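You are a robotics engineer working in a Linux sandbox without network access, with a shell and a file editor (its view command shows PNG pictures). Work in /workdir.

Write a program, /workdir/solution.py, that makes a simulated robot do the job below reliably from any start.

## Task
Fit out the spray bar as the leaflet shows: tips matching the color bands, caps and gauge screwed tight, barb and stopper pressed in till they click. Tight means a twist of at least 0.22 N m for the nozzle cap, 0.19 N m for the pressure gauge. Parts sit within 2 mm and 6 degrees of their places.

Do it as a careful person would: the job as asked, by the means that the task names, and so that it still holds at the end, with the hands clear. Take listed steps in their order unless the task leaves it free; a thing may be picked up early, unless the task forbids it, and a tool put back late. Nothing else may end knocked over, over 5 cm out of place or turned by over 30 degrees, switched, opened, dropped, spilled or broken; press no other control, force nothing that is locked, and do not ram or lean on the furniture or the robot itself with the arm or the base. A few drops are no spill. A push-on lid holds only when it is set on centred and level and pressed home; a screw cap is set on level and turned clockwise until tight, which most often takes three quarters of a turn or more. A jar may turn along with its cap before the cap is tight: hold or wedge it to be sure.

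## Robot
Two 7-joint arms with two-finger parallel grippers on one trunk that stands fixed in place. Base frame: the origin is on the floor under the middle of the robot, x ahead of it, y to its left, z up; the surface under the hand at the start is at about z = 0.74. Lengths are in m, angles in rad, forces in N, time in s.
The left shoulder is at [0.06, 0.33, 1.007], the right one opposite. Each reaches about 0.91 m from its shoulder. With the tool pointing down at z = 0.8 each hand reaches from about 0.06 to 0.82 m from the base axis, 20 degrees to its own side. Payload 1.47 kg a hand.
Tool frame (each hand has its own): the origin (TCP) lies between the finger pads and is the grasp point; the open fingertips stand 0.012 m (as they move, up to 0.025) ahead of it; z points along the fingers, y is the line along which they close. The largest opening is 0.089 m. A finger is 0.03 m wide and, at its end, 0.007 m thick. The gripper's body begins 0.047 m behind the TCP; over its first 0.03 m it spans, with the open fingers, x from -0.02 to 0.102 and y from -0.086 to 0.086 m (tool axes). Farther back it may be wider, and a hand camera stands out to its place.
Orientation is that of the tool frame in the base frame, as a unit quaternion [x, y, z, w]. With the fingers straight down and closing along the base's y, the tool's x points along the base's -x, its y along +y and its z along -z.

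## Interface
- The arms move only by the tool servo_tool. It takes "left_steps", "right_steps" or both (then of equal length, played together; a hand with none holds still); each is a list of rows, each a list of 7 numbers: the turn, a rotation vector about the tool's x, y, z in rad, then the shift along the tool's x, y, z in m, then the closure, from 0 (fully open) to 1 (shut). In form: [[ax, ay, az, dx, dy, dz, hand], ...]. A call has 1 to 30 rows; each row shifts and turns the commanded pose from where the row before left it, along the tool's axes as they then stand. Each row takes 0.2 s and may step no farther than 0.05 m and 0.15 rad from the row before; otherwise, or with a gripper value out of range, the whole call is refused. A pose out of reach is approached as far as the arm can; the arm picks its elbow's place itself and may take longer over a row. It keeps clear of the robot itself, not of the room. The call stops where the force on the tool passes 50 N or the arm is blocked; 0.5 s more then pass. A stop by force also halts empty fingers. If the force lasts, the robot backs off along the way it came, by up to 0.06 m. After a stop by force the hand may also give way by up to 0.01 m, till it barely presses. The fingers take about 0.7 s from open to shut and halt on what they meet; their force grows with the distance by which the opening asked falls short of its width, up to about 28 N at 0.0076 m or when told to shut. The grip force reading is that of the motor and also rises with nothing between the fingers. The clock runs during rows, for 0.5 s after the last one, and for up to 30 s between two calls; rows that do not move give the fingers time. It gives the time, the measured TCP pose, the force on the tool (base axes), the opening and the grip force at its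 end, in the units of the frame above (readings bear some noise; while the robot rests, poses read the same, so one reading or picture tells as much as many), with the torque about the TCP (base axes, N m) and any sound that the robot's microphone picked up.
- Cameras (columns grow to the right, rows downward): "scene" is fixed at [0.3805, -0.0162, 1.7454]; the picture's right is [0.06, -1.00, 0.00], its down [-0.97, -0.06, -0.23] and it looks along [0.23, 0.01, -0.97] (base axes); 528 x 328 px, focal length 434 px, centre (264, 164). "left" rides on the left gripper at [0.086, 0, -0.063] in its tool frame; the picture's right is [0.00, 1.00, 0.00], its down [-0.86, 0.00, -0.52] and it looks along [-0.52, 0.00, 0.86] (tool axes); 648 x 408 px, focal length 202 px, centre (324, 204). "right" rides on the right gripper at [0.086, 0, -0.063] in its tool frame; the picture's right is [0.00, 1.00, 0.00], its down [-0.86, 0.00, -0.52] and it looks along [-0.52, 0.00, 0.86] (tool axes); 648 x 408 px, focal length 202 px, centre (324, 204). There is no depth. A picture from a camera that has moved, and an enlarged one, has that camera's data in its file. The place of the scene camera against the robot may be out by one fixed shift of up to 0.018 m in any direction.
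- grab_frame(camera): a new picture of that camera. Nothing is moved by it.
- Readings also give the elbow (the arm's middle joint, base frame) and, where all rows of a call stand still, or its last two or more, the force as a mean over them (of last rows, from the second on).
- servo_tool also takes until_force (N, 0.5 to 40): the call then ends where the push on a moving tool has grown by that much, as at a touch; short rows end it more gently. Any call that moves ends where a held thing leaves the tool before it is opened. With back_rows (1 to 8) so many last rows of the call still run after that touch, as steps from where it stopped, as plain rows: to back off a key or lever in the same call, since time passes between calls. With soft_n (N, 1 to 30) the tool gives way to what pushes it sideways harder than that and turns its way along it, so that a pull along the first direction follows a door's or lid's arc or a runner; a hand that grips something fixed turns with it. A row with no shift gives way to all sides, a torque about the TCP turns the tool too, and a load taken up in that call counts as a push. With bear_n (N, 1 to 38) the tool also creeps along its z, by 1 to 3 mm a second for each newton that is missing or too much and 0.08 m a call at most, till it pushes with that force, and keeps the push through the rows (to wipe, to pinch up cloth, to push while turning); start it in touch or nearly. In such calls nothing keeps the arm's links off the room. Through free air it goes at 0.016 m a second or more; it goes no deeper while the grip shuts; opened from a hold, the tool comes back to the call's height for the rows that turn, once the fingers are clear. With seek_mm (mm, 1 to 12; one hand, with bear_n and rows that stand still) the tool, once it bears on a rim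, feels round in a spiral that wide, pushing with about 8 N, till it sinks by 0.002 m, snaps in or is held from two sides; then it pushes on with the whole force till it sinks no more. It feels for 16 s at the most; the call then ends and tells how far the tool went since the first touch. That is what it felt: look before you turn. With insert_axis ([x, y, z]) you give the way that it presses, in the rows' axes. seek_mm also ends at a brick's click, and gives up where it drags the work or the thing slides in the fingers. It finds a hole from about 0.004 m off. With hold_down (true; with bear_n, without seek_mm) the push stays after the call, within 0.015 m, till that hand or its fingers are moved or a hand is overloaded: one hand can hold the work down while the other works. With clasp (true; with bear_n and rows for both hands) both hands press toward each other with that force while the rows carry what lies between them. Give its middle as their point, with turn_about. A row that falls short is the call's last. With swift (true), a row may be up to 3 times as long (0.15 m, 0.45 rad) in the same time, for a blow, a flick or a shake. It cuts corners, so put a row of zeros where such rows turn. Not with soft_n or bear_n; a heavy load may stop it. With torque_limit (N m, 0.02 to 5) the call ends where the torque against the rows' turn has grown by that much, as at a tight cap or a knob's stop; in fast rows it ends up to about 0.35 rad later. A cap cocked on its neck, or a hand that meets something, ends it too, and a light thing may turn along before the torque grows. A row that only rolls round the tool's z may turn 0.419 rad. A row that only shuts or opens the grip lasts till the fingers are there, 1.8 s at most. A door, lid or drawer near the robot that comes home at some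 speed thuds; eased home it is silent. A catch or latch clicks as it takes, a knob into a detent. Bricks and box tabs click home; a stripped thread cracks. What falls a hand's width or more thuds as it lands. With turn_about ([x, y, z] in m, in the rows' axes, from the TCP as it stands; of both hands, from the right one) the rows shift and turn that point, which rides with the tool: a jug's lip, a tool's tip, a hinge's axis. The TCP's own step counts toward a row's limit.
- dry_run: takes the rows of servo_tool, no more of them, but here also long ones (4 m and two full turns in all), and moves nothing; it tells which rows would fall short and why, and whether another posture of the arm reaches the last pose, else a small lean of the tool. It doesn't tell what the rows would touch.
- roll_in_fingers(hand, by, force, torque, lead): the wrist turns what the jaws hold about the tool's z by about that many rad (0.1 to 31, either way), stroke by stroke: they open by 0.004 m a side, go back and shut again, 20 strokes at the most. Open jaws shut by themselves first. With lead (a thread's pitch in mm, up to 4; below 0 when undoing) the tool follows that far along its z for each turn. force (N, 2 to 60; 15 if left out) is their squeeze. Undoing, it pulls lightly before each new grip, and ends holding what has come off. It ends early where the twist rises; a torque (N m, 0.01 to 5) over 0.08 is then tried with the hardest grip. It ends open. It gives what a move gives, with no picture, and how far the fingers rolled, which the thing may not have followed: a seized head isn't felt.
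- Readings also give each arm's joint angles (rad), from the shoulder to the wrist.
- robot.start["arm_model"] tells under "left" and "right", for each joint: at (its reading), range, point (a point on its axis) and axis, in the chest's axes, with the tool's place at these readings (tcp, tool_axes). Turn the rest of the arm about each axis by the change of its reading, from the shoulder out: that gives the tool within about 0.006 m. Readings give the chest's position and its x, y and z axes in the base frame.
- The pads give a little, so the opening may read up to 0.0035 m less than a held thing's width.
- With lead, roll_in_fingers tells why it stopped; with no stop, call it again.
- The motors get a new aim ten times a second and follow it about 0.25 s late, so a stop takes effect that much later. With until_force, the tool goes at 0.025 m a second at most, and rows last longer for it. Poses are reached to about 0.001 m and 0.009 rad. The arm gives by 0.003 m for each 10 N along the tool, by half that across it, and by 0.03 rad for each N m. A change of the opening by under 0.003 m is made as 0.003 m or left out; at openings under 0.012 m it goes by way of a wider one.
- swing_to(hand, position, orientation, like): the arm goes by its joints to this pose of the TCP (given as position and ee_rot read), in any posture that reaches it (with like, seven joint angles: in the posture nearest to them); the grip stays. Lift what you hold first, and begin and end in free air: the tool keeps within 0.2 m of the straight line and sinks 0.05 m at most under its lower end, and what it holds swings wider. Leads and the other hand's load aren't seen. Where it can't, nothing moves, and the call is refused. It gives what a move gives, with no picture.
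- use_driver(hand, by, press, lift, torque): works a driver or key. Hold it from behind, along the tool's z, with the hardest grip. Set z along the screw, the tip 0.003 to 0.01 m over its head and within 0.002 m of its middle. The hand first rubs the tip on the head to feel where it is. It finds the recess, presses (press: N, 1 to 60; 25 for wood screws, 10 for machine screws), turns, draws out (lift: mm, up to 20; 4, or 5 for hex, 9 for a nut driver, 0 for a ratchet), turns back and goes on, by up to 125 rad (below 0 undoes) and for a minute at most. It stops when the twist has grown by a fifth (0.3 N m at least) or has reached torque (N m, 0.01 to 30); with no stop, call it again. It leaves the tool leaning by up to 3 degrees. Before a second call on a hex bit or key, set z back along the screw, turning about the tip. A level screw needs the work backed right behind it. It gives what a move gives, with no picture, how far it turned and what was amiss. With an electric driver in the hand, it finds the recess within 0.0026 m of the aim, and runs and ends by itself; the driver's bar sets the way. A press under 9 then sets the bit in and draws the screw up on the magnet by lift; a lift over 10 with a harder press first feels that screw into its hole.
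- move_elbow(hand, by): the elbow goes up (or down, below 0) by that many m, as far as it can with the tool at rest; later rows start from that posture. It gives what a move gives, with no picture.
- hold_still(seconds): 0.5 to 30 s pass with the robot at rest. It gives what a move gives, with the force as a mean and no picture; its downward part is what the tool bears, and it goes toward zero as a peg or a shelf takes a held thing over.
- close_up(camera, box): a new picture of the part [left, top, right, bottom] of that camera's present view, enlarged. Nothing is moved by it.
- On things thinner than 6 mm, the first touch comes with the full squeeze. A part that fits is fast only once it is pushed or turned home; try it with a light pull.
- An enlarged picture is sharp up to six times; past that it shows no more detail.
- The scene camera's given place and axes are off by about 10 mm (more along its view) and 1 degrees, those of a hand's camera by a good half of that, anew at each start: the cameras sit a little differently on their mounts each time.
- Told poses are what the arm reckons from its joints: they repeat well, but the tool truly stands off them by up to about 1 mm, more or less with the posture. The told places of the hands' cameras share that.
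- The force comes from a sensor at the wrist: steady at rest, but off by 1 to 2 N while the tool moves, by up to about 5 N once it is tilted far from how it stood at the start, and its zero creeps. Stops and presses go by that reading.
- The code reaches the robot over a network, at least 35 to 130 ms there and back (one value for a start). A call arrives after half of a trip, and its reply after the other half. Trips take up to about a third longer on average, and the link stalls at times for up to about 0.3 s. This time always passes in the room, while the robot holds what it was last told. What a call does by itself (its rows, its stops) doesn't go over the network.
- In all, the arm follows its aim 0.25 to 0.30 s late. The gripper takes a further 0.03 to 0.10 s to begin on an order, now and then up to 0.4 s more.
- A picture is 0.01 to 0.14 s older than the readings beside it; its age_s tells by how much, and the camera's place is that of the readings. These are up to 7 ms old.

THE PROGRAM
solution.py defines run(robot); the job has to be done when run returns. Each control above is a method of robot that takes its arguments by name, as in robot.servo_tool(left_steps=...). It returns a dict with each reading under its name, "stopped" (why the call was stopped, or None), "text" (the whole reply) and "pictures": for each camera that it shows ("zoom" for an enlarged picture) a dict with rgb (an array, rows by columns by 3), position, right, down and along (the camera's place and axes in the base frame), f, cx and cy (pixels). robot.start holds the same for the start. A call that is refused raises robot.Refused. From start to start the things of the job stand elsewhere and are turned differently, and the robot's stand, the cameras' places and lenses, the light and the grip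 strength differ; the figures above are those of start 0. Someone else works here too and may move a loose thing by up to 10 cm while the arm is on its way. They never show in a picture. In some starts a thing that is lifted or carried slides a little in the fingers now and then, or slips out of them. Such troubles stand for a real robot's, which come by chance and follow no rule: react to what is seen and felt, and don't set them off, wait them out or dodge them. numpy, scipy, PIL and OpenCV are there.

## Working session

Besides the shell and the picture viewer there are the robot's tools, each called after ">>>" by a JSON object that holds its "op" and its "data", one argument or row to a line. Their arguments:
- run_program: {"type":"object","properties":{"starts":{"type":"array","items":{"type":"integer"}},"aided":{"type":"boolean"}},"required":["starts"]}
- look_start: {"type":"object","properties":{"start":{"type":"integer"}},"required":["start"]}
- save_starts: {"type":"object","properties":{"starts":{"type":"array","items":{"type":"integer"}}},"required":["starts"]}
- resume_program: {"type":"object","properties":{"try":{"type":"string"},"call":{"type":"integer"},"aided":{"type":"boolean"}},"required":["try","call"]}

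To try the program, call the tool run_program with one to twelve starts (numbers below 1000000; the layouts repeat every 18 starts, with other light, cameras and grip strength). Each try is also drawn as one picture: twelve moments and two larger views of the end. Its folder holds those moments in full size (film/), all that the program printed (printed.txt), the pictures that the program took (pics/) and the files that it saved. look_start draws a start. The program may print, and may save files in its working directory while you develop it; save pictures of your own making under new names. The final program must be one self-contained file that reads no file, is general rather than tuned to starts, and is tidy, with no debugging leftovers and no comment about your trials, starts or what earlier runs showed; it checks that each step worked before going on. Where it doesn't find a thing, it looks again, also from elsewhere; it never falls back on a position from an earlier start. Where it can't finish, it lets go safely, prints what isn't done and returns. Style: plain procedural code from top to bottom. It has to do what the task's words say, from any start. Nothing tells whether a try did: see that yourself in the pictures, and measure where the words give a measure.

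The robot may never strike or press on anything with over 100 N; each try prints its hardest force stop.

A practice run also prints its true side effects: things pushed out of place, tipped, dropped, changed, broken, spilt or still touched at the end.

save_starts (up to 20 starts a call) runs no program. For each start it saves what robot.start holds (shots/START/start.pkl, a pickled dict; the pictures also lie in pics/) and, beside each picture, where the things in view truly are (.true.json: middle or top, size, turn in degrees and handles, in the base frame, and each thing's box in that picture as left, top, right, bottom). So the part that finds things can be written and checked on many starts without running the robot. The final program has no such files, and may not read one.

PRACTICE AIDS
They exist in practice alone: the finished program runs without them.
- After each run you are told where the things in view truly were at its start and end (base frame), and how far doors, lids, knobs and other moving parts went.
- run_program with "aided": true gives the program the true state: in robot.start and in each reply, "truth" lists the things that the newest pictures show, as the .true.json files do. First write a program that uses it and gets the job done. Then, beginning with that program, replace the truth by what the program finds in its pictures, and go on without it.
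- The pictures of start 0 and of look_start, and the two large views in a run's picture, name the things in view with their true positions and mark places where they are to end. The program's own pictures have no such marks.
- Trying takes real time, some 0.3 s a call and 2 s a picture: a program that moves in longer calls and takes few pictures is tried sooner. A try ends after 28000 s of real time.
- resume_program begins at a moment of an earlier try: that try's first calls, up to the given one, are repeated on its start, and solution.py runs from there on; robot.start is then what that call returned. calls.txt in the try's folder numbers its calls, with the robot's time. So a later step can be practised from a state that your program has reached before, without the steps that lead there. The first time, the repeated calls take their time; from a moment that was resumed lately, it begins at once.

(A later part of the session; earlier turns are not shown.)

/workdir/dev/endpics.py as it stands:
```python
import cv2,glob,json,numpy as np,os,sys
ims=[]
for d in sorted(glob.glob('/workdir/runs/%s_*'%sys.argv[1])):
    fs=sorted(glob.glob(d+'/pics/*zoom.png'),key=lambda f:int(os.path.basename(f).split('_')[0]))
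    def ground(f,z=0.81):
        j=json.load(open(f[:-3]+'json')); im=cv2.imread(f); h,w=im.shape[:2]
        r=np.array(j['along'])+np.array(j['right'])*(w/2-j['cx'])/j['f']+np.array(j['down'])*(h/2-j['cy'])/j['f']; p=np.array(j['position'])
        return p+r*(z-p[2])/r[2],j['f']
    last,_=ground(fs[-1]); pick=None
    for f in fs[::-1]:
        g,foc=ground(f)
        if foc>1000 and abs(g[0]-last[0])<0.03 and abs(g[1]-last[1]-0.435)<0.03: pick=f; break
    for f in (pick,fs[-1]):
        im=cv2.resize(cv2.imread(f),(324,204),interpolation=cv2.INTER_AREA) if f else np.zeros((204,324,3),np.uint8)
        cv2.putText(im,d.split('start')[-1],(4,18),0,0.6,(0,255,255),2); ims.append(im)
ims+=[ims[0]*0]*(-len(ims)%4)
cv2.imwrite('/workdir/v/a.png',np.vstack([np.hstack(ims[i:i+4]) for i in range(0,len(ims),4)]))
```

```bash
cd /workdir && python3 - <<'E'
import cv2,glob,numpy as np
ims=[]
for d in sorted(glob.glob('runs/057_*')):
    f=sorted(glob.glob(d+'/film/11_*'))[0]
    im=cv2.imread(f); print(d,im.shape)
    im=cv2.resize(im,(560,int(560*im.shape[0]/im.shape[1])),interpolation=cv2.INTER_AREA)
    cv2.putText(im,d.split('start')[-1],(4,22),0,0.8,(0,255,255),2); ims.append(im)
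cv2.imwrite('v/a.png',np.vstack([np.hstack(ims[i:i+3]) for i in range(0,12,3)]))
E
```

```text
runs/057_start173 (400, 640, 3)
runs/057_start175 (400, 640, 3)
runs/057_start177 (400, 640, 3)
runs/057_start178 (400, 640, 3)
runs/057_start179 (400, 640, 3)
runs/057_start180 (400, 640, 3)
runs/057_start181 (400, 640, 3)
runs/057_start182 (400, 640, 3)
runs/057_start183 (400, 640, 3)
runs/057_start184 (400, 640, 3)
runs/057_start185 (400, 640, 3)
runs/057_start186 (400, 640, 3)
```

View /workdir/v/a.png

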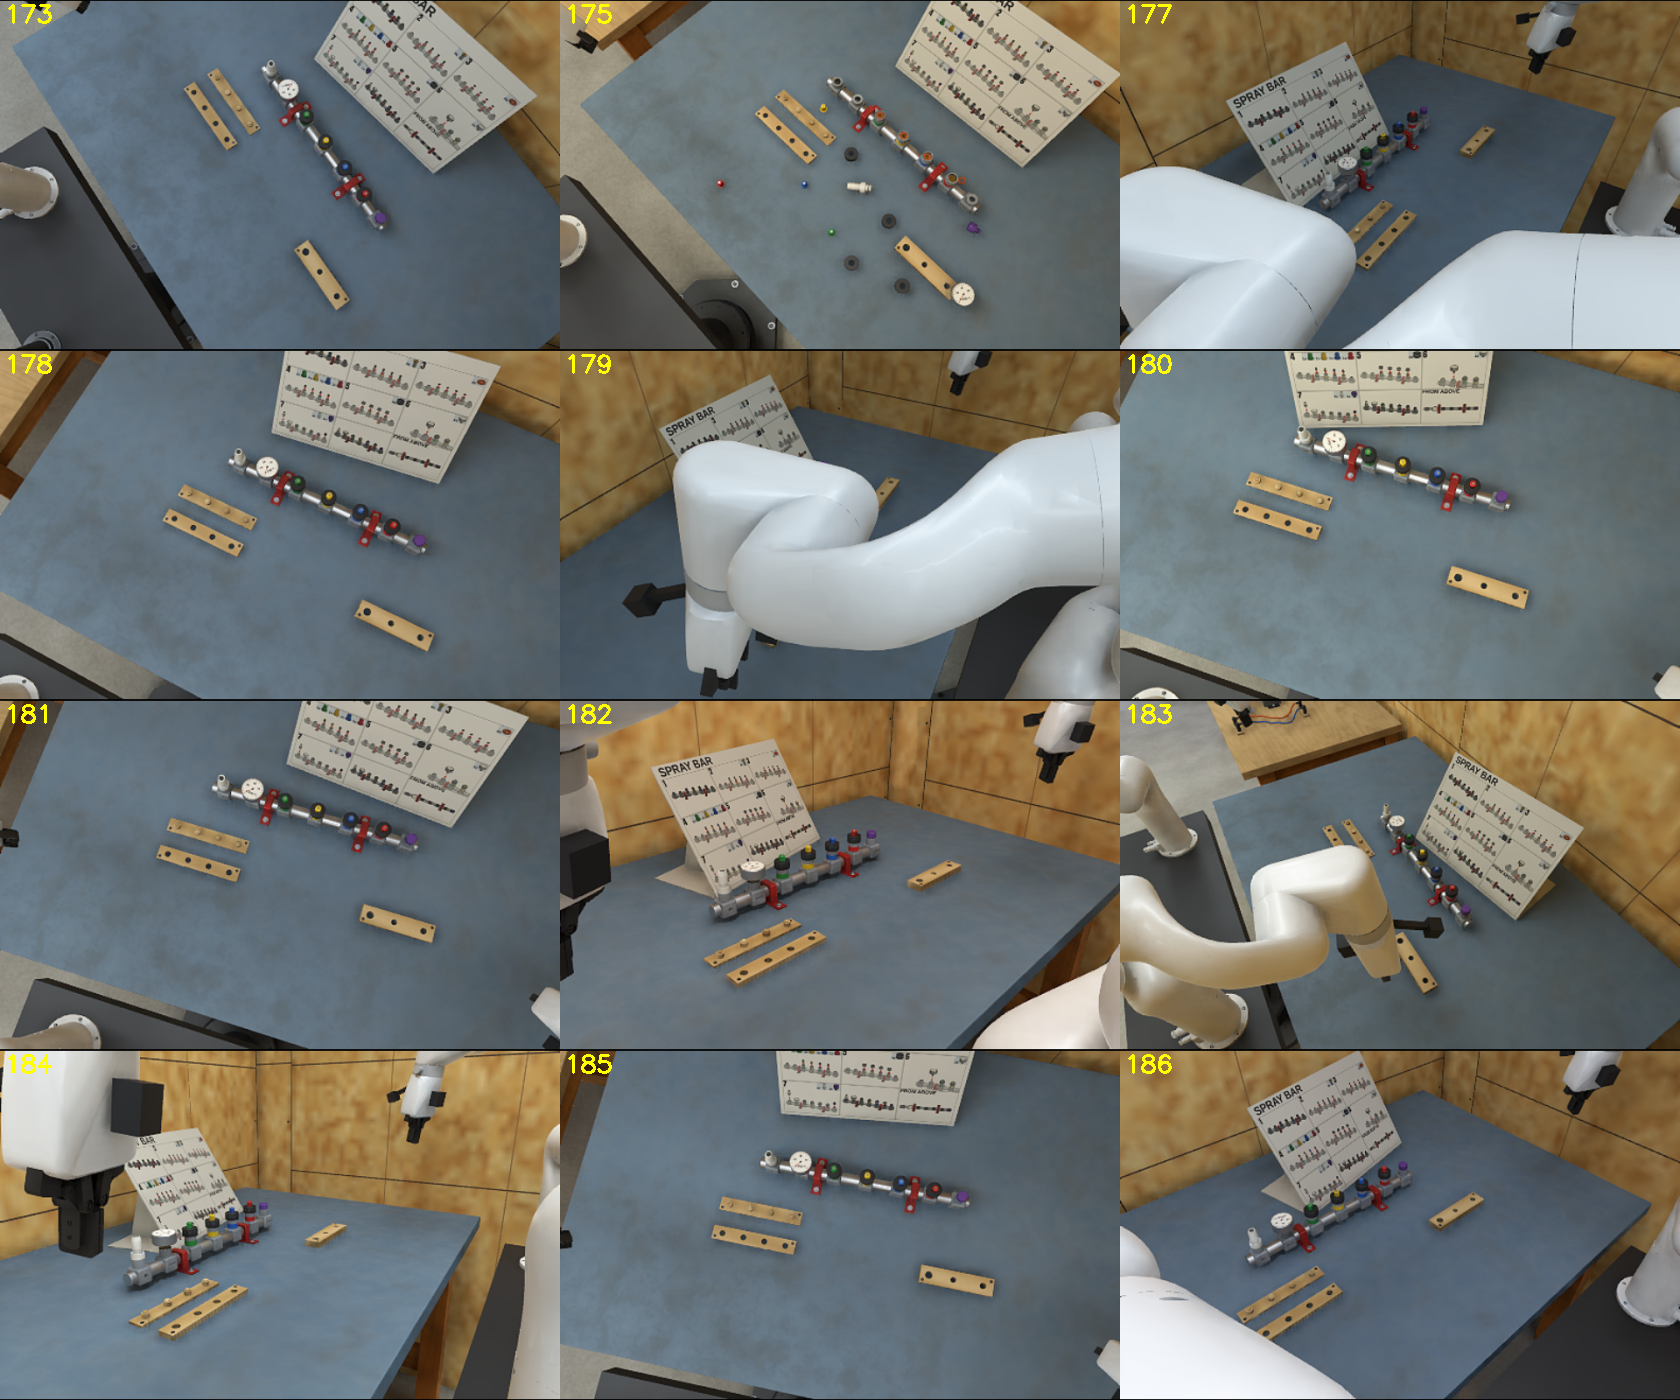

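View /workdir/runs/057_start179/film.png

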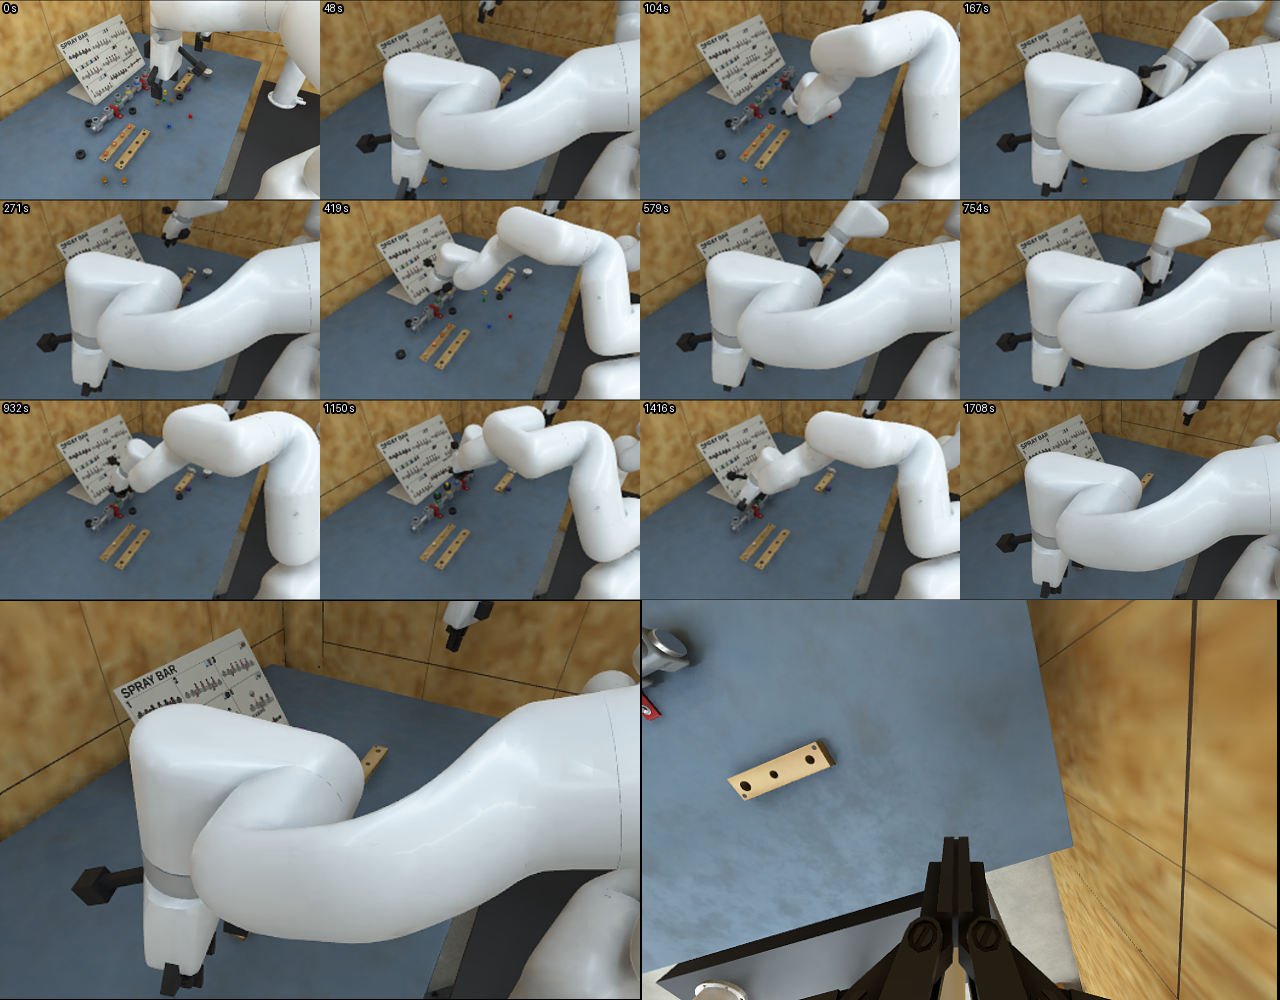

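>>> {"op": "run_program", "data": {
  "starts": [187,188,189,190,191,192,193,194,195,196,197,198]
}}

```text
start 187: the program ran to its end; ended at 1507 s after 981 calls; force stops 0; side effects: none; picture: runs/059_start187/film.png
truly, at the start (base frame, m): tip strainer middle [0.381, 0.036, 0.753], turned 125.0 degrees; tip gasket middle [0.596, 0.333, 0.753], turned -75.0 degrees; green spray tip middle [0.46, -0.103, 0.75], turned -15.0 degrees; tip strainer middle [0.586, 0.395, 0.753], turned 31.0 degrees; tip gasket middle [0.59, 0.27, 0.757], turned -90.0 degrees; yellow spray tip middle [0.562, 0.107, 0.75], turned 58.0 degrees; tip strainer middle [0.369, -0.012, 0.753], turned -134.0 degrees; tip gasket middle [0.59, 0.22, 0.757], turned -90.0 degrees; blue spray tip middle [0.608, 0.091, 0.75], turned 65.0 degrees; tip strainer middle [0.45, 0.37, 0.753], turned -83.0 degrees; tip gasket middle [0.59, 0.17, 0.757], turned -90.0 degrees; red spray tip middle [0.589, -0.046, 0.75], turned 106.0 degrees; nozzle cap middle [0.666, 0.249, 0.749], turned -136.0 degrees; nozzle cap middle [0.531, -0.004, 0.749], turned -172.0 degrees; nozzle cap middle [0.626, -0.291, 0.749], turned -164.0 degrees; nozzle cap middle [0.648, -0.024, 0.749], turned -46.0 degrees
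truly, at the end (base frame, m): tip strainer middle [0.7, -0.06, 0.799], turned 165.0 degrees; tip gasket middle [0.7, 0.09, 0.815], turned -176.0 degrees; green spray tip middle [0.7, 0.09, 0.827], turned 13.0 degrees; tip strainer middle [0.7, 0.09, 0.8], turned -60.0 degrees; tip gasket middle [0.699, 0.015, 0.815], turned -117.0 degrees; yellow spray tip middle [0.7, 0.015, 0.827], turned 81.0 degrees; tip strainer middle [0.7, -0.135, 0.799], turned -59.0 degrees; tip gasket middle [0.7, -0.06, 0.815], turned -121.0 degrees; blue spray tip middle [0.7, -0.06, 0.827], turned 55.0 degrees; tip strainer middle [0.7, 0.015, 0.799], turned -106.0 degrees; tip gasket middle [0.7, -0.135, 0.815], turned -113.0 degrees; red spray tip middle [0.7, -0.135, 0.827], turned 104.0 degrees; nozzle cap middle [0.7, 0.09, 0.816], turned -148.0 degrees; nozzle cap middle [0.7, 0.015, 0.816], turned -166.0 degrees; nozzle cap middle [0.7, -0.135, 0.816], turned -132.0 degrees; nozzle cap middle [0.7, -0.06, 0.816], turned -71.0 degrees
The cap is tight: 0.33 N m after 358 degrees.
The cap is tight: 0.43 N m after 360 degrees.
The cap is tight: 0.45 N m after 355 degrees.
The cap is tight: 0.42 N m after 377 degrees.
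The gauge is tight: 0.36 N m after 1079 degrees.
The barb has clicked home.
The stopper has clicked home.
All parts are fitted.

start 188: the program ran to its end; ended at 1496 s after 991 calls; force stops 0; side effects: none; picture: runs/059_start188/film.png
truly, at the start (base frame, m): tip strainer middle [0.47, 0.239, 0.753], turned 96.0 degrees; tip gasket middle [0.64, 0.27, 0.757], turned -90.0 degrees; green spray tip middle [0.472, 0.113, 0.75], turned 144.0 degrees; tip strainer middle [0.665, -0.031, 0.753], turned -53.0 degrees; tip gasket middle [0.64, 0.22, 0.757], turned -90.0 degrees; yellow spray tip middle [0.512, 0.059, 0.75], turned -19.0 degrees; tip strainer middle [0.797, -0.01, 0.753], turned 180.0 degrees; tip gasket middle [0.64, 0.17, 0.757], turned -90.0 degrees; blue spray tip middle [0.621, -0.093, 0.75], turned 109.0 degrees; tip strainer middle [0.705, -0.128, 0.753], turned -31.0 degrees; tip gasket middle [0.64, 0.12, 0.757], turned -90.0 degrees; red spray tip middle [0.385, 0.096, 0.75], turned 26.0 degrees; nozzle cap middle [0.689, 0.04, 0.749], turned -127.0 degrees; nozzle cap middle [0.716, -0.019, 0.749], turned 95.0 degrees; nozzle cap middle [0.644, -0.265, 0.749], turned -51.0 degrees; nozzle cap middle [0.627, 0.028, 0.749], turned -59.0 degrees
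truly, at the end (base frame, m): tip strainer middle [0.75, 0.04, 0.799], turned 66.0 degrees; tip gasket middle [0.75, 0.04, 0.815], turned -96.0 degrees; green spray tip middle [0.75, 0.04, 0.827], turned 123.0 degrees; tip strainer middle [0.75, -0.035, 0.8], turned -52.0 degrees; yellow spray tip middle [0.75, -0.035, 0.827], turned -42.0 degrees; tip strainer middle [0.75, -0.185, 0.8], turned 178.0 degrees; blue spray tip middle [0.75, -0.11, 0.827], turned 108.0 degrees; red spray tip middle [0.75, -0.185, 0.827], turned 35.0 degrees; nozzle cap middle [0.75, -0.11, 0.816], turned -141.0 degrees; nozzle cap middle [0.75, -0.185, 0.816], turned 103.0 degrees; nozzle cap middle [0.75, -0.035, 0.816], turned -42.0 degrees; nozzle cap middle [0.75, 0.04, 0.816], turned -63.0 degrees; hose barb middle [0.75, 0.185, 0.817], turned 159.0 degrees; flush stopper middle [0.75, -0.25, 0.804], turned -136.0 degrees; pressure gauge middle [0.75, 0.115, 0.812], turned 136.0 degrees
The cap is tight: 0.47 N m after 361 degrees.
The cap is tight: 0.37 N m after 375 degrees.
The cap is tight: 0.43 N m after 357 degrees.
The cap is tight: 0.36 N m after 371 degrees.
The gauge is tight: 0.36 N m after 1078 degrees.
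The barb has clicked home.
The stopper has clicked home.
All parts are fitted.

start 189: the program ran to its end; ended at 1648 s after 1071 calls; force stops 0; side effects: none; picture: runs/059_start189/film.png
truly, at the start (base frame, m): tip strainer middle [0.546, -0.047, 0.753], turned 143.0 degrees; tip gasket middle [0.59, 0.27, 0.757], turned -90.0 degrees; green spray tip middle [0.619, -0.069, 0.75], turned 53.0 degrees; tip strainer middle [0.48, 0.1, 0.753], turned -104.0 degrees; tip gasket middle [0.59, 0.22, 0.757], turned -90.0 degrees; yellow spray tip middle [0.536, 0.361, 0.75], turned -79.0 degrees; tip strainer middle [0.627, -0.206, 0.753], turned 100.0 degrees; tip gasket middle [0.588, 0.157, 0.753], turned -78.0 degrees; blue spray tip middle [0.4, -0.357, 0.75], turned -108.0 degrees; tip strainer middle [0.624, 0.356, 0.753], turned -111.0 degrees; tip gasket middle [0.59, 0.12, 0.757], turned -90.0 degrees; red spray tip middle [0.431, -0.307, 0.75], turned 128.0 degrees; nozzle cap middle [0.793, 0.169, 0.749], turned -136.0 degrees; nozzle cap middle [0.418, 0.033, 0.749], turned -7.0 degrees; nozzle cap middle [0.754, -0.299, 0.749], turned -146.0 degrees; nozzle cap middle [0.431, -0.044, 0.749], turned 32.0 degrees
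truly, at the end (base frame, m): tip strainer middle [0.7, -0.035, 0.799], turned 99.0 degrees; tip gasket middle [0.7, 0.04, 0.815], turned -112.0 degrees; green spray tip middle [0.7, 0.04, 0.827], turned 62.0 degrees; tip strainer middle [0.7, 0.04, 0.799], turned -125.0 degrees; tip gasket middle [0.7, -0.035, 0.815], turned -128.0 degrees; yellow spray tip middle [0.7, -0.035, 0.827], turned -36.0 degrees; tip strainer middle [0.7, -0.11, 0.799], turned 111.0 degrees; tip gasket middle [0.7, -0.11, 0.815], turned -141.0 degrees; blue spray tip middle [0.7, -0.11, 0.827], turned -80.0 degrees; tip strainer middle [0.7, -0.185, 0.8], turned -164.0 degrees; tip gasket middle [0.7, -0.185, 0.815], turned -120.0 degrees; red spray tip middle [0.7, -0.185, 0.827], turned 147.0 degrees; nozzle cap middle [0.7, 0.04, 0.816], turned -150.0 degrees; nozzle cap middle [0.7, -0.035, 0.816], turned -91.0 degrees; nozzle cap middle [0.7, -0.185, 0.816], turned -106.0 degrees; nozzle cap middle [0.7, -0.11, 0.816], turned 109.0 degrees
The strainer is not fitted yet: the strainer is not where it was seen.
The cap is tight: 0.40 N m after 358 degrees.
The cap is tight: 0.46 N m after 401 degrees.
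The cap is tight: 0.31 N m after 357 degrees.
The cap is tight: 0.40 N m after 381 degrees.
The gauge is tight: 0.33 N m after 1078 degrees.
The barb has clicked home.
The stopper has clicked home.
All parts are fitted.

start 190: the program ran to its end; ended at 1524 s after 991 calls; force stops 0; side effects: none; picture: runs/059_start190/film.png
truly, at the start (base frame, m): tip strainer middle [0.551, 0.333, 0.753], turned 106.0 degrees; tip gasket middle [0.598, 0.255, 0.748], turned -88.0 degrees; green spray tip middle [0.771, -0.232, 0.75], turned -117.0 degrees; tip strainer middle [0.609, 0.003, 0.753], turned 103.0 degrees; tip gasket middle [0.59, 0.22, 0.757], turned -90.0 degrees; yellow spray tip middle [0.454, 0.009, 0.75], turned -177.0 degrees; tip strainer middle [0.654, 0.266, 0.753], turned 97.0 degrees; tip gasket middle [0.59, 0.17, 0.757], turned -90.0 degrees; blue spray tip middle [0.483, 0.05, 0.75], turned -93.0 degrees; tip strainer middle [0.367, 0.176, 0.753], turned -9.0 degrees; tip gasket middle [0.59, 0.12, 0.757], turned -90.0 degrees; red spray tip middle [0.601, -0.345, 0.75], turned 144.0 degrees; nozzle cap middle [0.653, -0.096, 0.749], turned 166.0 degrees; nozzle cap middle [0.429, -0.312, 0.749], turned -1.0 degrees; nozzle cap middle [0.392, -0.215, 0.749], turned -109.0 degrees; nozzle cap middle [0.604, -0.203, 0.749], turned -68.0 degrees
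truly, at the end (base frame, m): tip strainer middle [0.7, 0.04, 0.8], turned 8.0 degrees; tip gasket middle [0.7, -0.035, 0.815], turned -60.0 degrees; green spray tip middle [0.7, 0.04, 0.827], turned -88.0 degrees; tip strainer middle [0.7, -0.185, 0.8], turned 77.0 degrees; tip gasket middle [0.7, 0.04, 0.815], turned -113.0 degrees; yellow spray tip middle [0.7, -0.035, 0.827], turned -138.0 degrees; tip strainer middle [0.7, -0.035, 0.8], turned 70.0 degrees; tip gasket middle [0.7, -0.11, 0.815], turned -63.0 degrees; blue spray tip middle [0.7, -0.11, 0.827], turned -84.0 degrees; tip strainer middle [0.7, -0.11, 0.8], turned -46.0 degrees; tip gasket middle [0.7, -0.185, 0.815], turned -121.0 degrees; red spray tip middle [0.7, -0.185, 0.827], turned 102.0 degrees; nozzle cap middle [0.7, 0.04, 0.816], turned -166.0 degrees; nozzle cap middle [0.7, -0.185, 0.816], turned -132.0 degrees; nozzle cap middle [0.7, -0.11, 0.816], turned -79.0 degrees; nozzle cap middle [0.7, -0.035, 0.816], turned -22.0 degrees
The cap is tight: 0.29 N m after 361 degrees.
The cap is tight: 0.35 N m after 357 degrees.
The cap is tight: 0.40 N m after 365 degrees.
The cap is tight: 0.39 N m after 373 degrees.
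The gauge is tight: 0.36 N m after 1081 degrees.
The barb has clicked home.
The stopper has clicked home.
All parts are fitted.

start 191: the program ran to its end; ended at 1672 s after 1167 calls; force stops 0; side effects: none; picture: runs/059_start191/film.png
truly, at the start (base frame, m): tip strainer middle [0.795, 0.074, 0.753], turned 107.0 degrees; tip gasket middle [0.59, 0.32, 0.757], turned -90.0 degrees; green spray tip middle [0.64, 0.248, 0.75], turned 41.0 degrees; tip strainer middle [0.367, 0.166, 0.753], turned 13.0 degrees; tip gasket middle [0.586, 0.293, 0.748], turned -82.0 degrees; yellow spray tip middle [0.361, 0.075, 0.75], turned 153.0 degrees; tip strainer middle [0.401, 0.292, 0.753], turned -95.0 degrees; tip gasket middle [0.598, 0.236, 0.748], turned -97.0 degrees; blue spray tip middle [0.495, -0.032, 0.75], turned -100.0 degrees; tip strainer middle [0.646, 0.185, 0.753], turned -36.0 degrees; tip gasket middle [0.59, 0.17, 0.757], turned -90.0 degrees; red spray tip middle [0.621, -0.021, 0.75], turned -172.0 degrees; nozzle cap middle [0.574, -0.115, 0.749], turned 80.0 degrees; nozzle cap middle [0.628, -0.226, 0.749], turned -103.0 degrees; nozzle cap middle [0.616, -0.365, 0.749], turned 129.0 degrees; nozzle cap middle [0.613, -0.285, 0.749], turned -100.0 degrees
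truly, at the end (base frame, m): tip strainer middle [0.7, -0.06, 0.8], turned 97.0 degrees; tip gasket middle [0.7, 0.09, 0.815], turned -55.0 degrees; green spray tip middle [0.7, 0.09, 0.827], turned 29.0 degrees; tip strainer middle [0.7, -0.135, 0.8], turned 121.0 degrees; tip gasket middle [0.7, 0.015, 0.815], turned 169.0 degrees; yellow spray tip middle [0.7, 0.015, 0.827], turned 42.0 degrees; tip strainer middle [0.7, 0.09, 0.8], turned -116.0 degrees; tip gasket middle [0.7, -0.06, 0.815], turned -174.0 degrees; blue spray tip middle [0.7, -0.06, 0.827], turned -64.0 degrees; tip strainer middle [0.7, 0.015, 0.8], turned -57.0 degrees; tip gasket middle [0.7, -0.135, 0.815], turned -116.0 degrees; red spray tip middle [0.7, -0.135, 0.827], turned 166.0 degrees; nozzle cap middle [0.7, 0.09, 0.816], turned 99.0 degrees; nozzle cap middle [0.7, 0.015, 0.816], turned -84.0 degrees; nozzle cap middle [0.7, -0.135, 0.816], turned 107.0 degrees; nozzle cap middle [0.7, -0.06, 0.816], turned -42.0 degrees
The strainer is not fitted yet: the right arm stopped on its way: stopped in row 28 (right hand): the held thing left the tool; the commanded pose is now the measured one.
The cap is tight: 0.32 N m after 375 degrees.
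The cap is tight: 0.32 N m after 368 degrees.
The cap is tight: 0.36 N m after 379 degrees.
The cap is tight: 0.38 N m after 416 degrees.
The gauge is tight: 0.45 N m after 1072 degrees.
The barb has clicked home.
The stopper has clicked home.
All parts are fitted.

start 192: the program ran to its end; ended at 1484 s after 995 calls; force stops 0; side effects: none; picture: runs/059_start192/film.png
truly, at the start (base frame, m): tip strainer middle [0.768, 0.416, 0.753], turned -150.0 degrees; tip gasket middle [0.69, 0.32, 0.757], turned -89.0 degrees; green spray tip middle [0.606, 0.069, 0.75], turned -104.0 degrees; tip strainer middle [0.763, 0.288, 0.753], turned -106.0 degrees; tip gasket middle [0.69, 0.27, 0.757], turned -90.0 degrees; yellow spray tip middle [0.779, 0.062, 0.75], turned 36.0 degrees; tip strainer middle [0.672, 0.06, 0.753], turned -120.0 degrees; tip gasket middle [0.69, 0.22, 0.757], turned -90.0 degrees; blue spray tip middle [0.445, -0.189, 0.75], turned 155.0 degrees; tip strainer middle [0.737, 0.369, 0.753], turned -34.0 degrees; tip gasket middle [0.69, 0.17, 0.757], turned -90.0 degrees; red spray tip middle [0.618, -0.067, 0.75], turned 141.0 degrees; nozzle cap middle [0.713, -0.219, 0.749], turned -31.0 degrees; nozzle cap middle [0.446, 0.164, 0.749], turned 85.0 degrees; nozzle cap middle [0.49, -0.069, 0.749], turned -76.0 degrees; nozzle cap middle [0.702, -0.049, 0.749], turned 153.0 degrees
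truly, at the end (base frame, m): tip strainer middle [0.8, 0.09, 0.799], turned 167.0 degrees; green spray tip middle [0.8, 0.09, 0.827], turned -95.0 degrees; tip strainer middle [0.8, -0.06, 0.8], turned -130.0 degrees; yellow spray tip middle [0.8, 0.015, 0.827], turned 5.0 degrees; tip strainer middle [0.8, -0.135, 0.8], turned -135.0 degrees; blue spray tip middle [0.8, -0.06, 0.827], turned 176.0 degrees; tip strainer middle [0.8, 0.015, 0.8], turned -52.0 degrees; red spray tip middle [0.8, -0.135, 0.827], turned 118.0 degrees; nozzle cap middle [0.8, -0.135, 0.816], turned -51.0 degrees; nozzle cap middle [0.8, 0.09, 0.816], turned -168.0 degrees; nozzle cap middle [0.8, -0.06, 0.816], turned -17.0 degrees; nozzle cap middle [0.8, 0.015, 0.816], turned 162.0 degrees; hose barb middle [0.8, 0.235, 0.817], turned -161.0 degrees; flush stopper middle [0.8, -0.2, 0.804], turned 179.0 degrees; pressure gauge middle [0.8, 0.165, 0.812], turned -141.0 degrees
The cap is tight: 0.37 N m after 358 degrees.
The cap is tight: 0.38 N m after 374 degrees.
The cap is tight: 0.34 N m after 363 degrees.
The cap is tight: 0.33 N m after 375 degrees.
The gauge is tight: 0.28 N m after 1057 degrees.
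The barb has clicked home.
The stopper has clicked home.
All parts are fitted.

start 193: the program ran to its end; ended at 1770 s after 1156 calls; force stops 0; side effects: none; picture: runs/059_start193/film.png
truly, at the start (base frame, m): tip strainer middle [0.51, 0.1, 0.753], turned 54.0 degrees; tip gasket middle [0.689, 0.207, 0.753], turned -86.0 degrees; green spray tip middle [0.524, -0.115, 0.75], turned -122.0 degrees; tip strainer middle [0.63, 0.02, 0.753], turned -141.0 degrees; tip gasket middle [0.69, 0.17, 0.757], turned -90.0 degrees; yellow spray tip middle [0.74, 0.128, 0.75], turned 48.0 degrees; tip strainer middle [0.729, -0.075, 0.753], turned 151.0 degrees; tip gasket middle [0.69, 0.12, 0.757], turned -90.0 degrees; blue spray tip middle [0.562, 0.016, 0.75], turned 85.0 degrees; tip strainer middle [0.556, 0.096, 0.753], turned 13.0 degrees; tip gasket middle [0.69, 0.07, 0.757], turned -90.0 degrees; red spray tip middle [0.419, 0.165, 0.75], turned -114.0 degrees; nozzle cap middle [0.698, -0.012, 0.749], turned -77.0 degrees; nozzle cap middle [0.549, -0.317, 0.749], turned 45.0 degrees; nozzle cap middle [0.639, -0.194, 0.749], turned 168.0 degrees; nozzle cap middle [0.505, -0.199, 0.749], turned 149.0 degrees
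truly, at the end (base frame, m): tip strainer middle [0.8, -0.01, 0.799], turned 33.0 degrees; green spray tip middle [0.8, -0.01, 0.827], turned -105.0 degrees; tip strainer middle [0.8, -0.16, 0.8], turned -158.0 degrees; yellow spray tip middle [0.8, -0.085, 0.827], turned 32.0 degrees; tip strainer middle [0.8, -0.235, 0.799], turned 124.0 degrees; blue spray tip middle [0.8, -0.16, 0.827], turned 66.0 degrees; tip strainer middle [0.8, -0.085, 0.8], turned -18.0 degrees; red spray tip middle [0.8, -0.235, 0.827], turned -155.0 degrees; nozzle cap middle [0.8, -0.01, 0.816], turned -88.0 degrees; nozzle cap middle [0.8, -0.235, 0.816], turned -30.0 degrees; nozzle cap middle [0.8, -0.085, 0.816], turned 178.0 degrees; nozzle cap middle [0.8, -0.16, 0.816], turned -127.0 degrees; hose barb middle [0.8, 0.135, 0.817], turned -21.0 degrees; flush stopper middle [0.8, -0.3, 0.804], turned 15.0 degrees; pressure gauge middle [0.8, 0.065, 0.812], turned 11.0 degrees
The yellow tip is not fitted yet: the yellow tip is not where it was seen.
The cap is tight: 0.39 N m after 368 degrees.
The cap is tight: 0.31 N m after 376 degrees.
The cap is tight: 0.44 N m after 361 degrees.
The cap is tight: 0.45 N m after 355 degrees.
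The gauge is tight: 0.35 N m after 1073 degrees.
The barb has clicked home.
The stopper has clicked home.
All parts are fitted.

start 194: the program ran to its end; ended at 1698 s after 1149 calls; force stops 0; side effects: none; picture: runs/059_start194/film.png
truly, at the start (base frame, m): tip strainer middle [0.636, 0.093, 0.753], turned -50.0 degrees; tip gasket middle [0.632, 0.337, 0.748], turned -85.0 degrees; green spray tip middle [0.632, -0.152, 0.75], turned 104.0 degrees; tip strainer middle [0.6, 0.037, 0.753], turned 7.0 degrees; tip gasket middle [0.64, 0.27, 0.757], turned -90.0 degrees; yellow spray tip middle [0.476, -0.002, 0.75], turned -14.0 degrees; tip strainer middle [0.711, 0.227, 0.753], turned -160.0 degrees; tip gasket middle [0.64, 0.22, 0.757], turned -90.0 degrees; blue spray tip middle [0.555, -0.355, 0.75], turned -87.0 degrees; tip strainer middle [0.487, 0.143, 0.753], turned -19.0 degrees; tip gasket middle [0.64, 0.17, 0.757], turned -90.0 degrees; red spray tip middle [0.417, -0.118, 0.75], turned -36.0 degrees; nozzle cap middle [0.579, 0.091, 0.749], turned 51.0 degrees; nozzle cap middle [0.716, -0.214, 0.749], turned -31.0 degrees; nozzle cap middle [0.649, -0.298, 0.749], turned -118.0 degrees; nozzle cap middle [0.71, 0.005, 0.749], turned -140.0 degrees
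truly, at the end (base frame, m): tip strainer middle [0.75, 0.015, 0.8], turned -57.0 degrees; tip gasket middle [0.749, 0.09, 0.815], turned 140.0 degrees; green spray tip middle [0.75, 0.09, 0.827], turned 121.0 degrees; tip strainer middle [0.75, -0.06, 0.799], turned -1.0 degrees; tip gasket middle [0.75, 0.015, 0.815], turned -97.0 degrees; yellow spray tip middle [0.75, 0.015, 0.827], turned 36.0 degrees; tip strainer middle [0.75, 0.09, 0.799], turned 176.0 degrees; tip gasket middle [0.75, -0.06, 0.815], turned -101.0 degrees; blue spray tip middle [0.75, -0.06, 0.827], turned 56.0 degrees; tip strainer middle [0.75, -0.135, 0.799], turned 10.0 degrees; tip gasket middle [0.75, -0.135, 0.815], turned -110.0 degrees; red spray tip middle [0.75, -0.135, 0.827], turned 61.0 degrees; nozzle cap middle [0.75, 0.09, 0.816], turned 48.0 degrees; nozzle cap middle [0.75, -0.06, 0.816], turned -13.0 degrees; nozzle cap middle [0.75, -0.135, 0.816], turned -102.0 degrees; nozzle cap middle [0.75, 0.015, 0.816], turned -160.0 degrees
The strainer is not fitted yet: the strainer is not where it was seen.
The strainer is not fitted yet: the fingers met something beside the strainer.
The cap is tight: 0.35 N m after 372 degrees.
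The cap is tight: 0.28 N m after 364 degrees.
The cap is tight: 0.45 N m after 378 degrees.
The cap is tight: 0.38 N m after 376 degrees.
The gauge is tight: 0.34 N m after 1078 degrees.
The barb has clicked home.
The stopper has clicked home.
All parts are fitted.

start 195: the program ran to its end; ended at 1719 s after 1086 calls; force stops 0; side effects: none; picture: runs/059_start195/film.png
truly, at the start (base frame, m): tip strainer middle [0.715, 0.205, 0.753], turned -153.0 degrees; tip gasket middle [0.59, 0.12, 0.757], turned -90.0 degrees; green spray tip middle [0.35, -0.053, 0.75], turned 31.0 degrees; tip strainer middle [0.607, -0.201, 0.753], turned 31.0 degrees; tip gasket middle [0.588, 0.053, 0.748], turned -91.0 degrees; yellow spray tip middle [0.513, -0.301, 0.75], turned -15.0 degrees; tip strainer middle [0.463, -0.17, 0.753], turned -76.0 degrees; tip gasket middle [0.59, 0.02, 0.757], turned -90.0 degrees; blue spray tip middle [0.668, -0.396, 0.75], turned 165.0 degrees; tip strainer middle [0.549, -0.074, 0.753], turned -33.0 degrees; tip gasket middle [0.59, -0.03, 0.757], turned -90.0 degrees; red spray tip middle [0.452, -0.025, 0.75], turned 79.0 degrees; nozzle cap middle [0.408, 0.188, 0.749], turned 31.0 degrees; nozzle cap middle [0.618, -0.26, 0.749], turned 56.0 degrees; nozzle cap middle [0.407, -0.347, 0.749], turned 48.0 degrees; nozzle cap middle [0.604, -0.091, 0.749], turned -167.0 degrees
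truly, at the end (base frame, m): tip strainer middle [0.7, -0.11, 0.799], turned -167.0 degrees; tip gasket middle [0.7, -0.185, 0.815], turned -165.0 degrees; green spray tip middle [0.7, -0.11, 0.827], turned 127.0 degrees; tip strainer middle [0.7, -0.335, 0.8], turned -17.0 degrees; tip gasket middle [0.7, -0.26, 0.815], turned -162.0 degrees; yellow spray tip middle [0.7, -0.185, 0.827], turned 85.0 degrees; tip strainer middle [0.7, -0.26, 0.799], turned 18.0 degrees; tip gasket middle [0.7, -0.11, 0.815], turned -162.0 degrees; blue spray tip middle [0.7, -0.26, 0.827], turned 164.0 degrees; tip strainer middle [0.7, -0.185, 0.799], turned -30.0 degrees; tip gasket middle [0.701, -0.335, 0.815], turned 102.0 degrees; red spray tip middle [0.7, -0.335, 0.827], turned -32.0 degrees; nozzle cap middle [0.7, -0.11, 0.816], turned -11.0 degrees; nozzle cap middle [0.7, -0.26, 0.816], turned 94.0 degrees; nozzle cap middle [0.7, -0.335, 0.816], turned -113.0 degrees; nozzle cap middle [0.7, -0.185, 0.816], turned 179.0 degrees
The gasket is not fitted yet: the jaws did not shut on the gasket.
The gasket is not fitted yet: the gasket has turned in the fingers.
The cap is tight: 0.35 N m after 375 degrees.
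The cap is tight: 0.39 N m after 356 degrees.
The cap is tight: 0.38 N m after 381 degrees.
The cap is tight: 0.38 N m after 367 degrees.
The gauge is tight: 0.33 N m after 1079 degrees.
The barb has clicked home.
The stopper has clicked home.
All parts are fitted.

start 196: the program ran to its end; ended at 1621 s after 1110 calls; force stops 0; side effects: none; picture: runs/059_start196/film.png
truly, at the start (base frame, m): tip strainer middle [0.525, 0.132, 0.753], turned -14.0 degrees; tip gasket middle [0.64, 0.22, 0.757], turned -90.0 degrees; green spray tip middle [0.623, -0.326, 0.75], turned -102.0 degrees; tip strainer middle [0.685, 0.309, 0.753], turned 158.0 degrees; tip gasket middle [0.64, 0.17, 0.757], turned -90.0 degrees; yellow spray tip middle [0.77, 0.18, 0.75], turned 150.0 degrees; tip strainer middle [0.436, 0.134, 0.753], turned 77.0 degrees; tip gasket middle [0.64, 0.12, 0.757], turned -90.0 degrees; blue spray tip middle [0.676, -0.127, 0.75], turned 174.0 degrees; tip strainer middle [0.715, -0.055, 0.753], turned 5.0 degrees; tip gasket middle [0.64, 0.07, 0.757], turned -90.0 degrees; red spray tip middle [0.697, 0.063, 0.75], turned -134.0 degrees; nozzle cap middle [0.633, -0.04, 0.749], turned -170.0 degrees; nozzle cap middle [0.607, -0.112, 0.749], turned -162.0 degrees; nozzle cap middle [0.504, -0.173, 0.749], turned -135.0 degrees; nozzle cap middle [0.57, -0.179, 0.749], turned -67.0 degrees
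truly, at the end (base frame, m): tip strainer middle [0.75, -0.16, 0.799], turned -53.0 degrees; tip gasket middle [0.75, -0.01, 0.815], turned -110.0 degrees; green spray tip middle [0.75, -0.01, 0.827], turned -123.0 degrees; tip strainer middle [0.75, -0.01, 0.8], turned 129.0 degrees; tip gasket middle [0.751, -0.085, 0.815], turned -104.0 degrees; yellow spray tip middle [0.75, -0.085, 0.827], turned 75.0 degrees; tip strainer middle [0.75, -0.085, 0.8], turned 60.0 degrees; tip gasket middle [0.75, -0.16, 0.815], turned -120.0 degrees; blue spray tip middle [0.75, -0.16, 0.827], turned 163.0 degrees; tip gasket middle [0.751, -0.235, 0.815], turned -109.0 degrees; red spray tip middle [0.75, -0.235, 0.827], turned -168.0 degrees; nozzle cap middle [0.75, -0.01, 0.816], turned -179.0 degrees; nozzle cap middle [0.75, -0.085, 0.816], turned -163.0 degrees; nozzle cap middle [0.75, -0.16, 0.816], turned -59.0 degrees; nozzle cap middle [0.75, -0.235, 0.816], turned -16.0 degrees; hose barb middle [0.75, 0.135, 0.817], turned 150.0 degrees
The red tip is not fitted yet: the jaws did not shut on the red tip.
The cap is tight: 0.31 N m after 364 degrees.
The cap is tight: 0.31 N m after 370 degrees.
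The cap is tight: 0.45 N m after 357 degrees.
The cap is tight: 0.33 N m after 381 degrees.
The gauge is tight: 0.29 N m after 1067 degrees.
The barb has clicked home.
The stopper has clicked home.
All parts are fitted.

start 197: the program ran to its end; ended at 1637 s after 1125 calls; force stops 1, the hardest at 50 N; side effects: none; picture: runs/059_start197/film.png
truly, at the start (base frame, m): tip strainer middle [0.557, -0.009, 0.753], turned -10.0 degrees; tip gasket middle [0.59, 0.32, 0.757], turned -90.0 degrees; green spray tip middle [0.547, -0.054, 0.75], turned 44.0 degrees; tip strainer middle [0.505, -0.052, 0.753], turned 80.0 degrees; tip gasket middle [0.59, 0.27, 0.757], turned -90.0 degrees; yellow spray tip middle [0.57, -0.108, 0.75], turned -5.0 degrees; tip strainer middle [0.524, 0.407, 0.753], turned 84.0 degrees; tip gasket middle [0.59, 0.22, 0.757], turned -90.0 degrees; blue spray tip middle [0.452, 0.082, 0.75], turned 88.0 degrees; tip strainer middle [0.467, 0.378, 0.753], turned -153.0 degrees; tip gasket middle [0.59, 0.17, 0.757], turned -90.0 degrees; red spray tip middle [0.397, -0.014, 0.75], turned -142.0 degrees; nozzle cap middle [0.751, 0.23, 0.749], turned -100.0 degrees; nozzle cap middle [0.671, 0.364, 0.749], turned -16.0 degrees; nozzle cap middle [0.635, 0.08, 0.749], turned -99.0 degrees; nozzle cap middle [0.493, -0.111, 0.749], turned -6.0 degrees
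truly, at the end (base frame, m): tip strainer middle [0.7, -0.06, 0.8], turned -11.0 degrees; tip gasket middle [0.7, -0.06, 0.815], turned -68.0 degrees; green spray tip middle [0.7, 0.09, 0.827], turned 83.0 degrees; tip strainer middle [0.7, -0.135, 0.8], turned 128.0 degrees; tip gasket middle [0.7, 0.015, 0.815], turned -116.0 degrees; yellow spray tip middle [0.7, 0.015, 0.827], turned 42.0 degrees; tip strainer middle [0.7, 0.09, 0.8], turned 143.0 degrees; tip gasket middle [0.7, -0.135, 0.815], turned -122.0 degrees; blue spray tip middle [0.7, -0.06, 0.827], turned 27.0 degrees; tip strainer middle [0.7, 0.015, 0.8], turned 173.0 degrees; tip gasket middle [0.7, 0.09, 0.815], turned -140.0 degrees; red spray tip middle [0.7, -0.135, 0.827], turned -76.0 degrees; nozzle cap middle [0.7, 0.015, 0.816], turned -120.0 degrees; nozzle cap middle [0.7, 0.09, 0.816], turned -96.0 degrees; nozzle cap middle [0.7, -0.06, 0.816], turned -109.0 degrees; nozzle cap middle [0.7, -0.135, 0.816], turned 4.0 degrees
The gasket is not fitted yet: the left arm stopped on its way: stopped in row 4 (left hand): the held thing left the tool; the commanded pose is now the measured one.
The cap is not fitted yet: the cap is not where it was seen.
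The cap is tight: 0.30 N m after 361 degrees.
The cap is tight: 0.28 N m after 375 degrees.
The cap is tight: 0.36 N m after 364 degrees.
The cap is tight: 0.28 N m after 371 degrees.
The gauge is tight: 0.35 N m after 1076 degrees.
The barb has clicked home.
The stopper has clicked home.
All parts are fitted.

start 198: the program ran to its end; ended at 1632 s after 1081 calls; force stops 0; side effects: none; picture: runs/059_start198/film.png
truly, at the start (base frame, m): tip strainer middle [0.646, 0.282, 0.753], turned 162.0 degrees; tip gasket middle [0.59, 0.32, 0.757], turned -90.0 degrees; green spray tip middle [0.619, 0.116, 0.75], turned -31.0 degrees; tip strainer middle [0.475, 0.124, 0.753], turned 178.0 degrees; tip gasket middle [0.59, 0.27, 0.757], turned -90.0 degrees; yellow spray tip middle [0.655, -0.155, 0.75], turned -9.0 degrees; tip strainer middle [0.589, -0.012, 0.753], turned 110.0 degrees; tip gasket middle [0.59, 0.22, 0.757], turned -90.0 degrees; blue spray tip middle [0.609, -0.277, 0.75], turned -86.0 degrees; tip strainer middle [0.393, 0.159, 0.753], turned 21.0 degrees; tip gasket middle [0.59, 0.17, 0.757], turned -90.0 degrees; red spray tip middle [0.551, 0.058, 0.75], turned 166.0 degrees; nozzle cap middle [0.575, -0.066, 0.749], turned -137.0 degrees; nozzle cap middle [0.66, 0.033, 0.749], turned -124.0 degrees; nozzle cap middle [0.74, -0.181, 0.749], turned -105.0 degrees; nozzle cap middle [0.414, -0.31, 0.749], turned 156.0 degrees
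truly, at the end (base frame, m): tip strainer middle [0.7, 0.09, 0.8], turned 150.0 degrees; tip gasket middle [0.7, 0.09, 0.815], turned -52.0 degrees; green spray tip middle [0.7, 0.09, 0.827], turned -43.0 degrees; tip strainer middle [0.7, -0.06, 0.8], turned 138.0 degrees; tip gasket middle [0.7, 0.015, 0.815], turned -110.0 degrees; yellow spray tip middle [0.7, 0.015, 0.827], turned 10.0 degrees; tip strainer middle [0.7, -0.135, 0.8], turned 99.0 degrees; tip gasket middle [0.7, -0.06, 0.815], turned -125.0 degrees; blue spray tip middle [0.7, -0.06, 0.827], turned -117.0 degrees; tip strainer middle [0.7, 0.015, 0.8], turned -3.0 degrees; tip gasket middle [0.7, -0.135, 0.815], turned -111.0 degrees; red spray tip middle [0.7, -0.135, 0.827], turned 145.0 degrees; nozzle cap middle [0.7, 0.015, 0.816], turned -138.0 degrees; nozzle cap middle [0.7, 0.09, 0.816], turned -94.0 degrees; nozzle cap middle [0.7, -0.135, 0.816], turned -87.0 degrees; nozzle cap middle [0.7, -0.06, 0.816], turned -174.0 degrees
The cap is tight: 0.30 N m after 368 degrees.
The cap is tight: 0.32 N m after 363 degrees.
The cap is tight: 0.29 N m after 378 degrees.
The cap is tight: 0.40 N m after 362 degrees.
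The gauge is tight: 0.32 N m after 1117 degrees.
The barb has clicked home.
The stopper has clicked home.
All parts are fitted.
```

```bash
cd /workdir && cmp solution.py dev/final_057.py && echo same && python3 dev/endpics.py 059 && cp v/a.png v/b.png && python3 - <<'E'
import cv2,glob,numpy as np
ims=[]
for d in sorted(glob.glob('runs/059_*')):
    f=sorted(glob.glob(d+'/film/11_*'))[0]
    im=cv2.imread(f)
    im=cv2.resize(im,(560,350),interpolation=cv2.INTER_AREA)
    cv2.putText(im,d.split('start')[-1],(4,22),0,0.8,(0,255,255),2); ims.append(im)
cv2.imwrite('v/a.png',np.vstack([np.hstack(ims[i:i+3]) for i in range(0,12,3)]))
E
ls runs/057_start179/pics | grep png | sort -n | tail -25; grep -n -i -E "stopped|50 N" runs/059_start197/calls.txt | head -20; head -3 runs/059_start197/calls.txt
```

```text
same
863_zoom.png
864_zoom.png
904_zoom.png
907_zoom.png
912_zoom.png
923_zoom.png
924_zoom.png
974_zoom.png
977_zoom.png
986_zoom.png
999_zoom.png
1000_zoom.png
1081_zoom.png
1084_zoom.png
1089_zoom.png
1100_zoom.png
1101_zoom.png
1116_zoom.png
1133_zoom.png
1152_zoom.png
1155_zoom.png
1160_zoom.png
1172_zoom.png
1173_zoom.png
1185_zoom.png
1 1.4 s servo_tool
2 5.5 s swing_to
3 7.5 s servo_tool
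```

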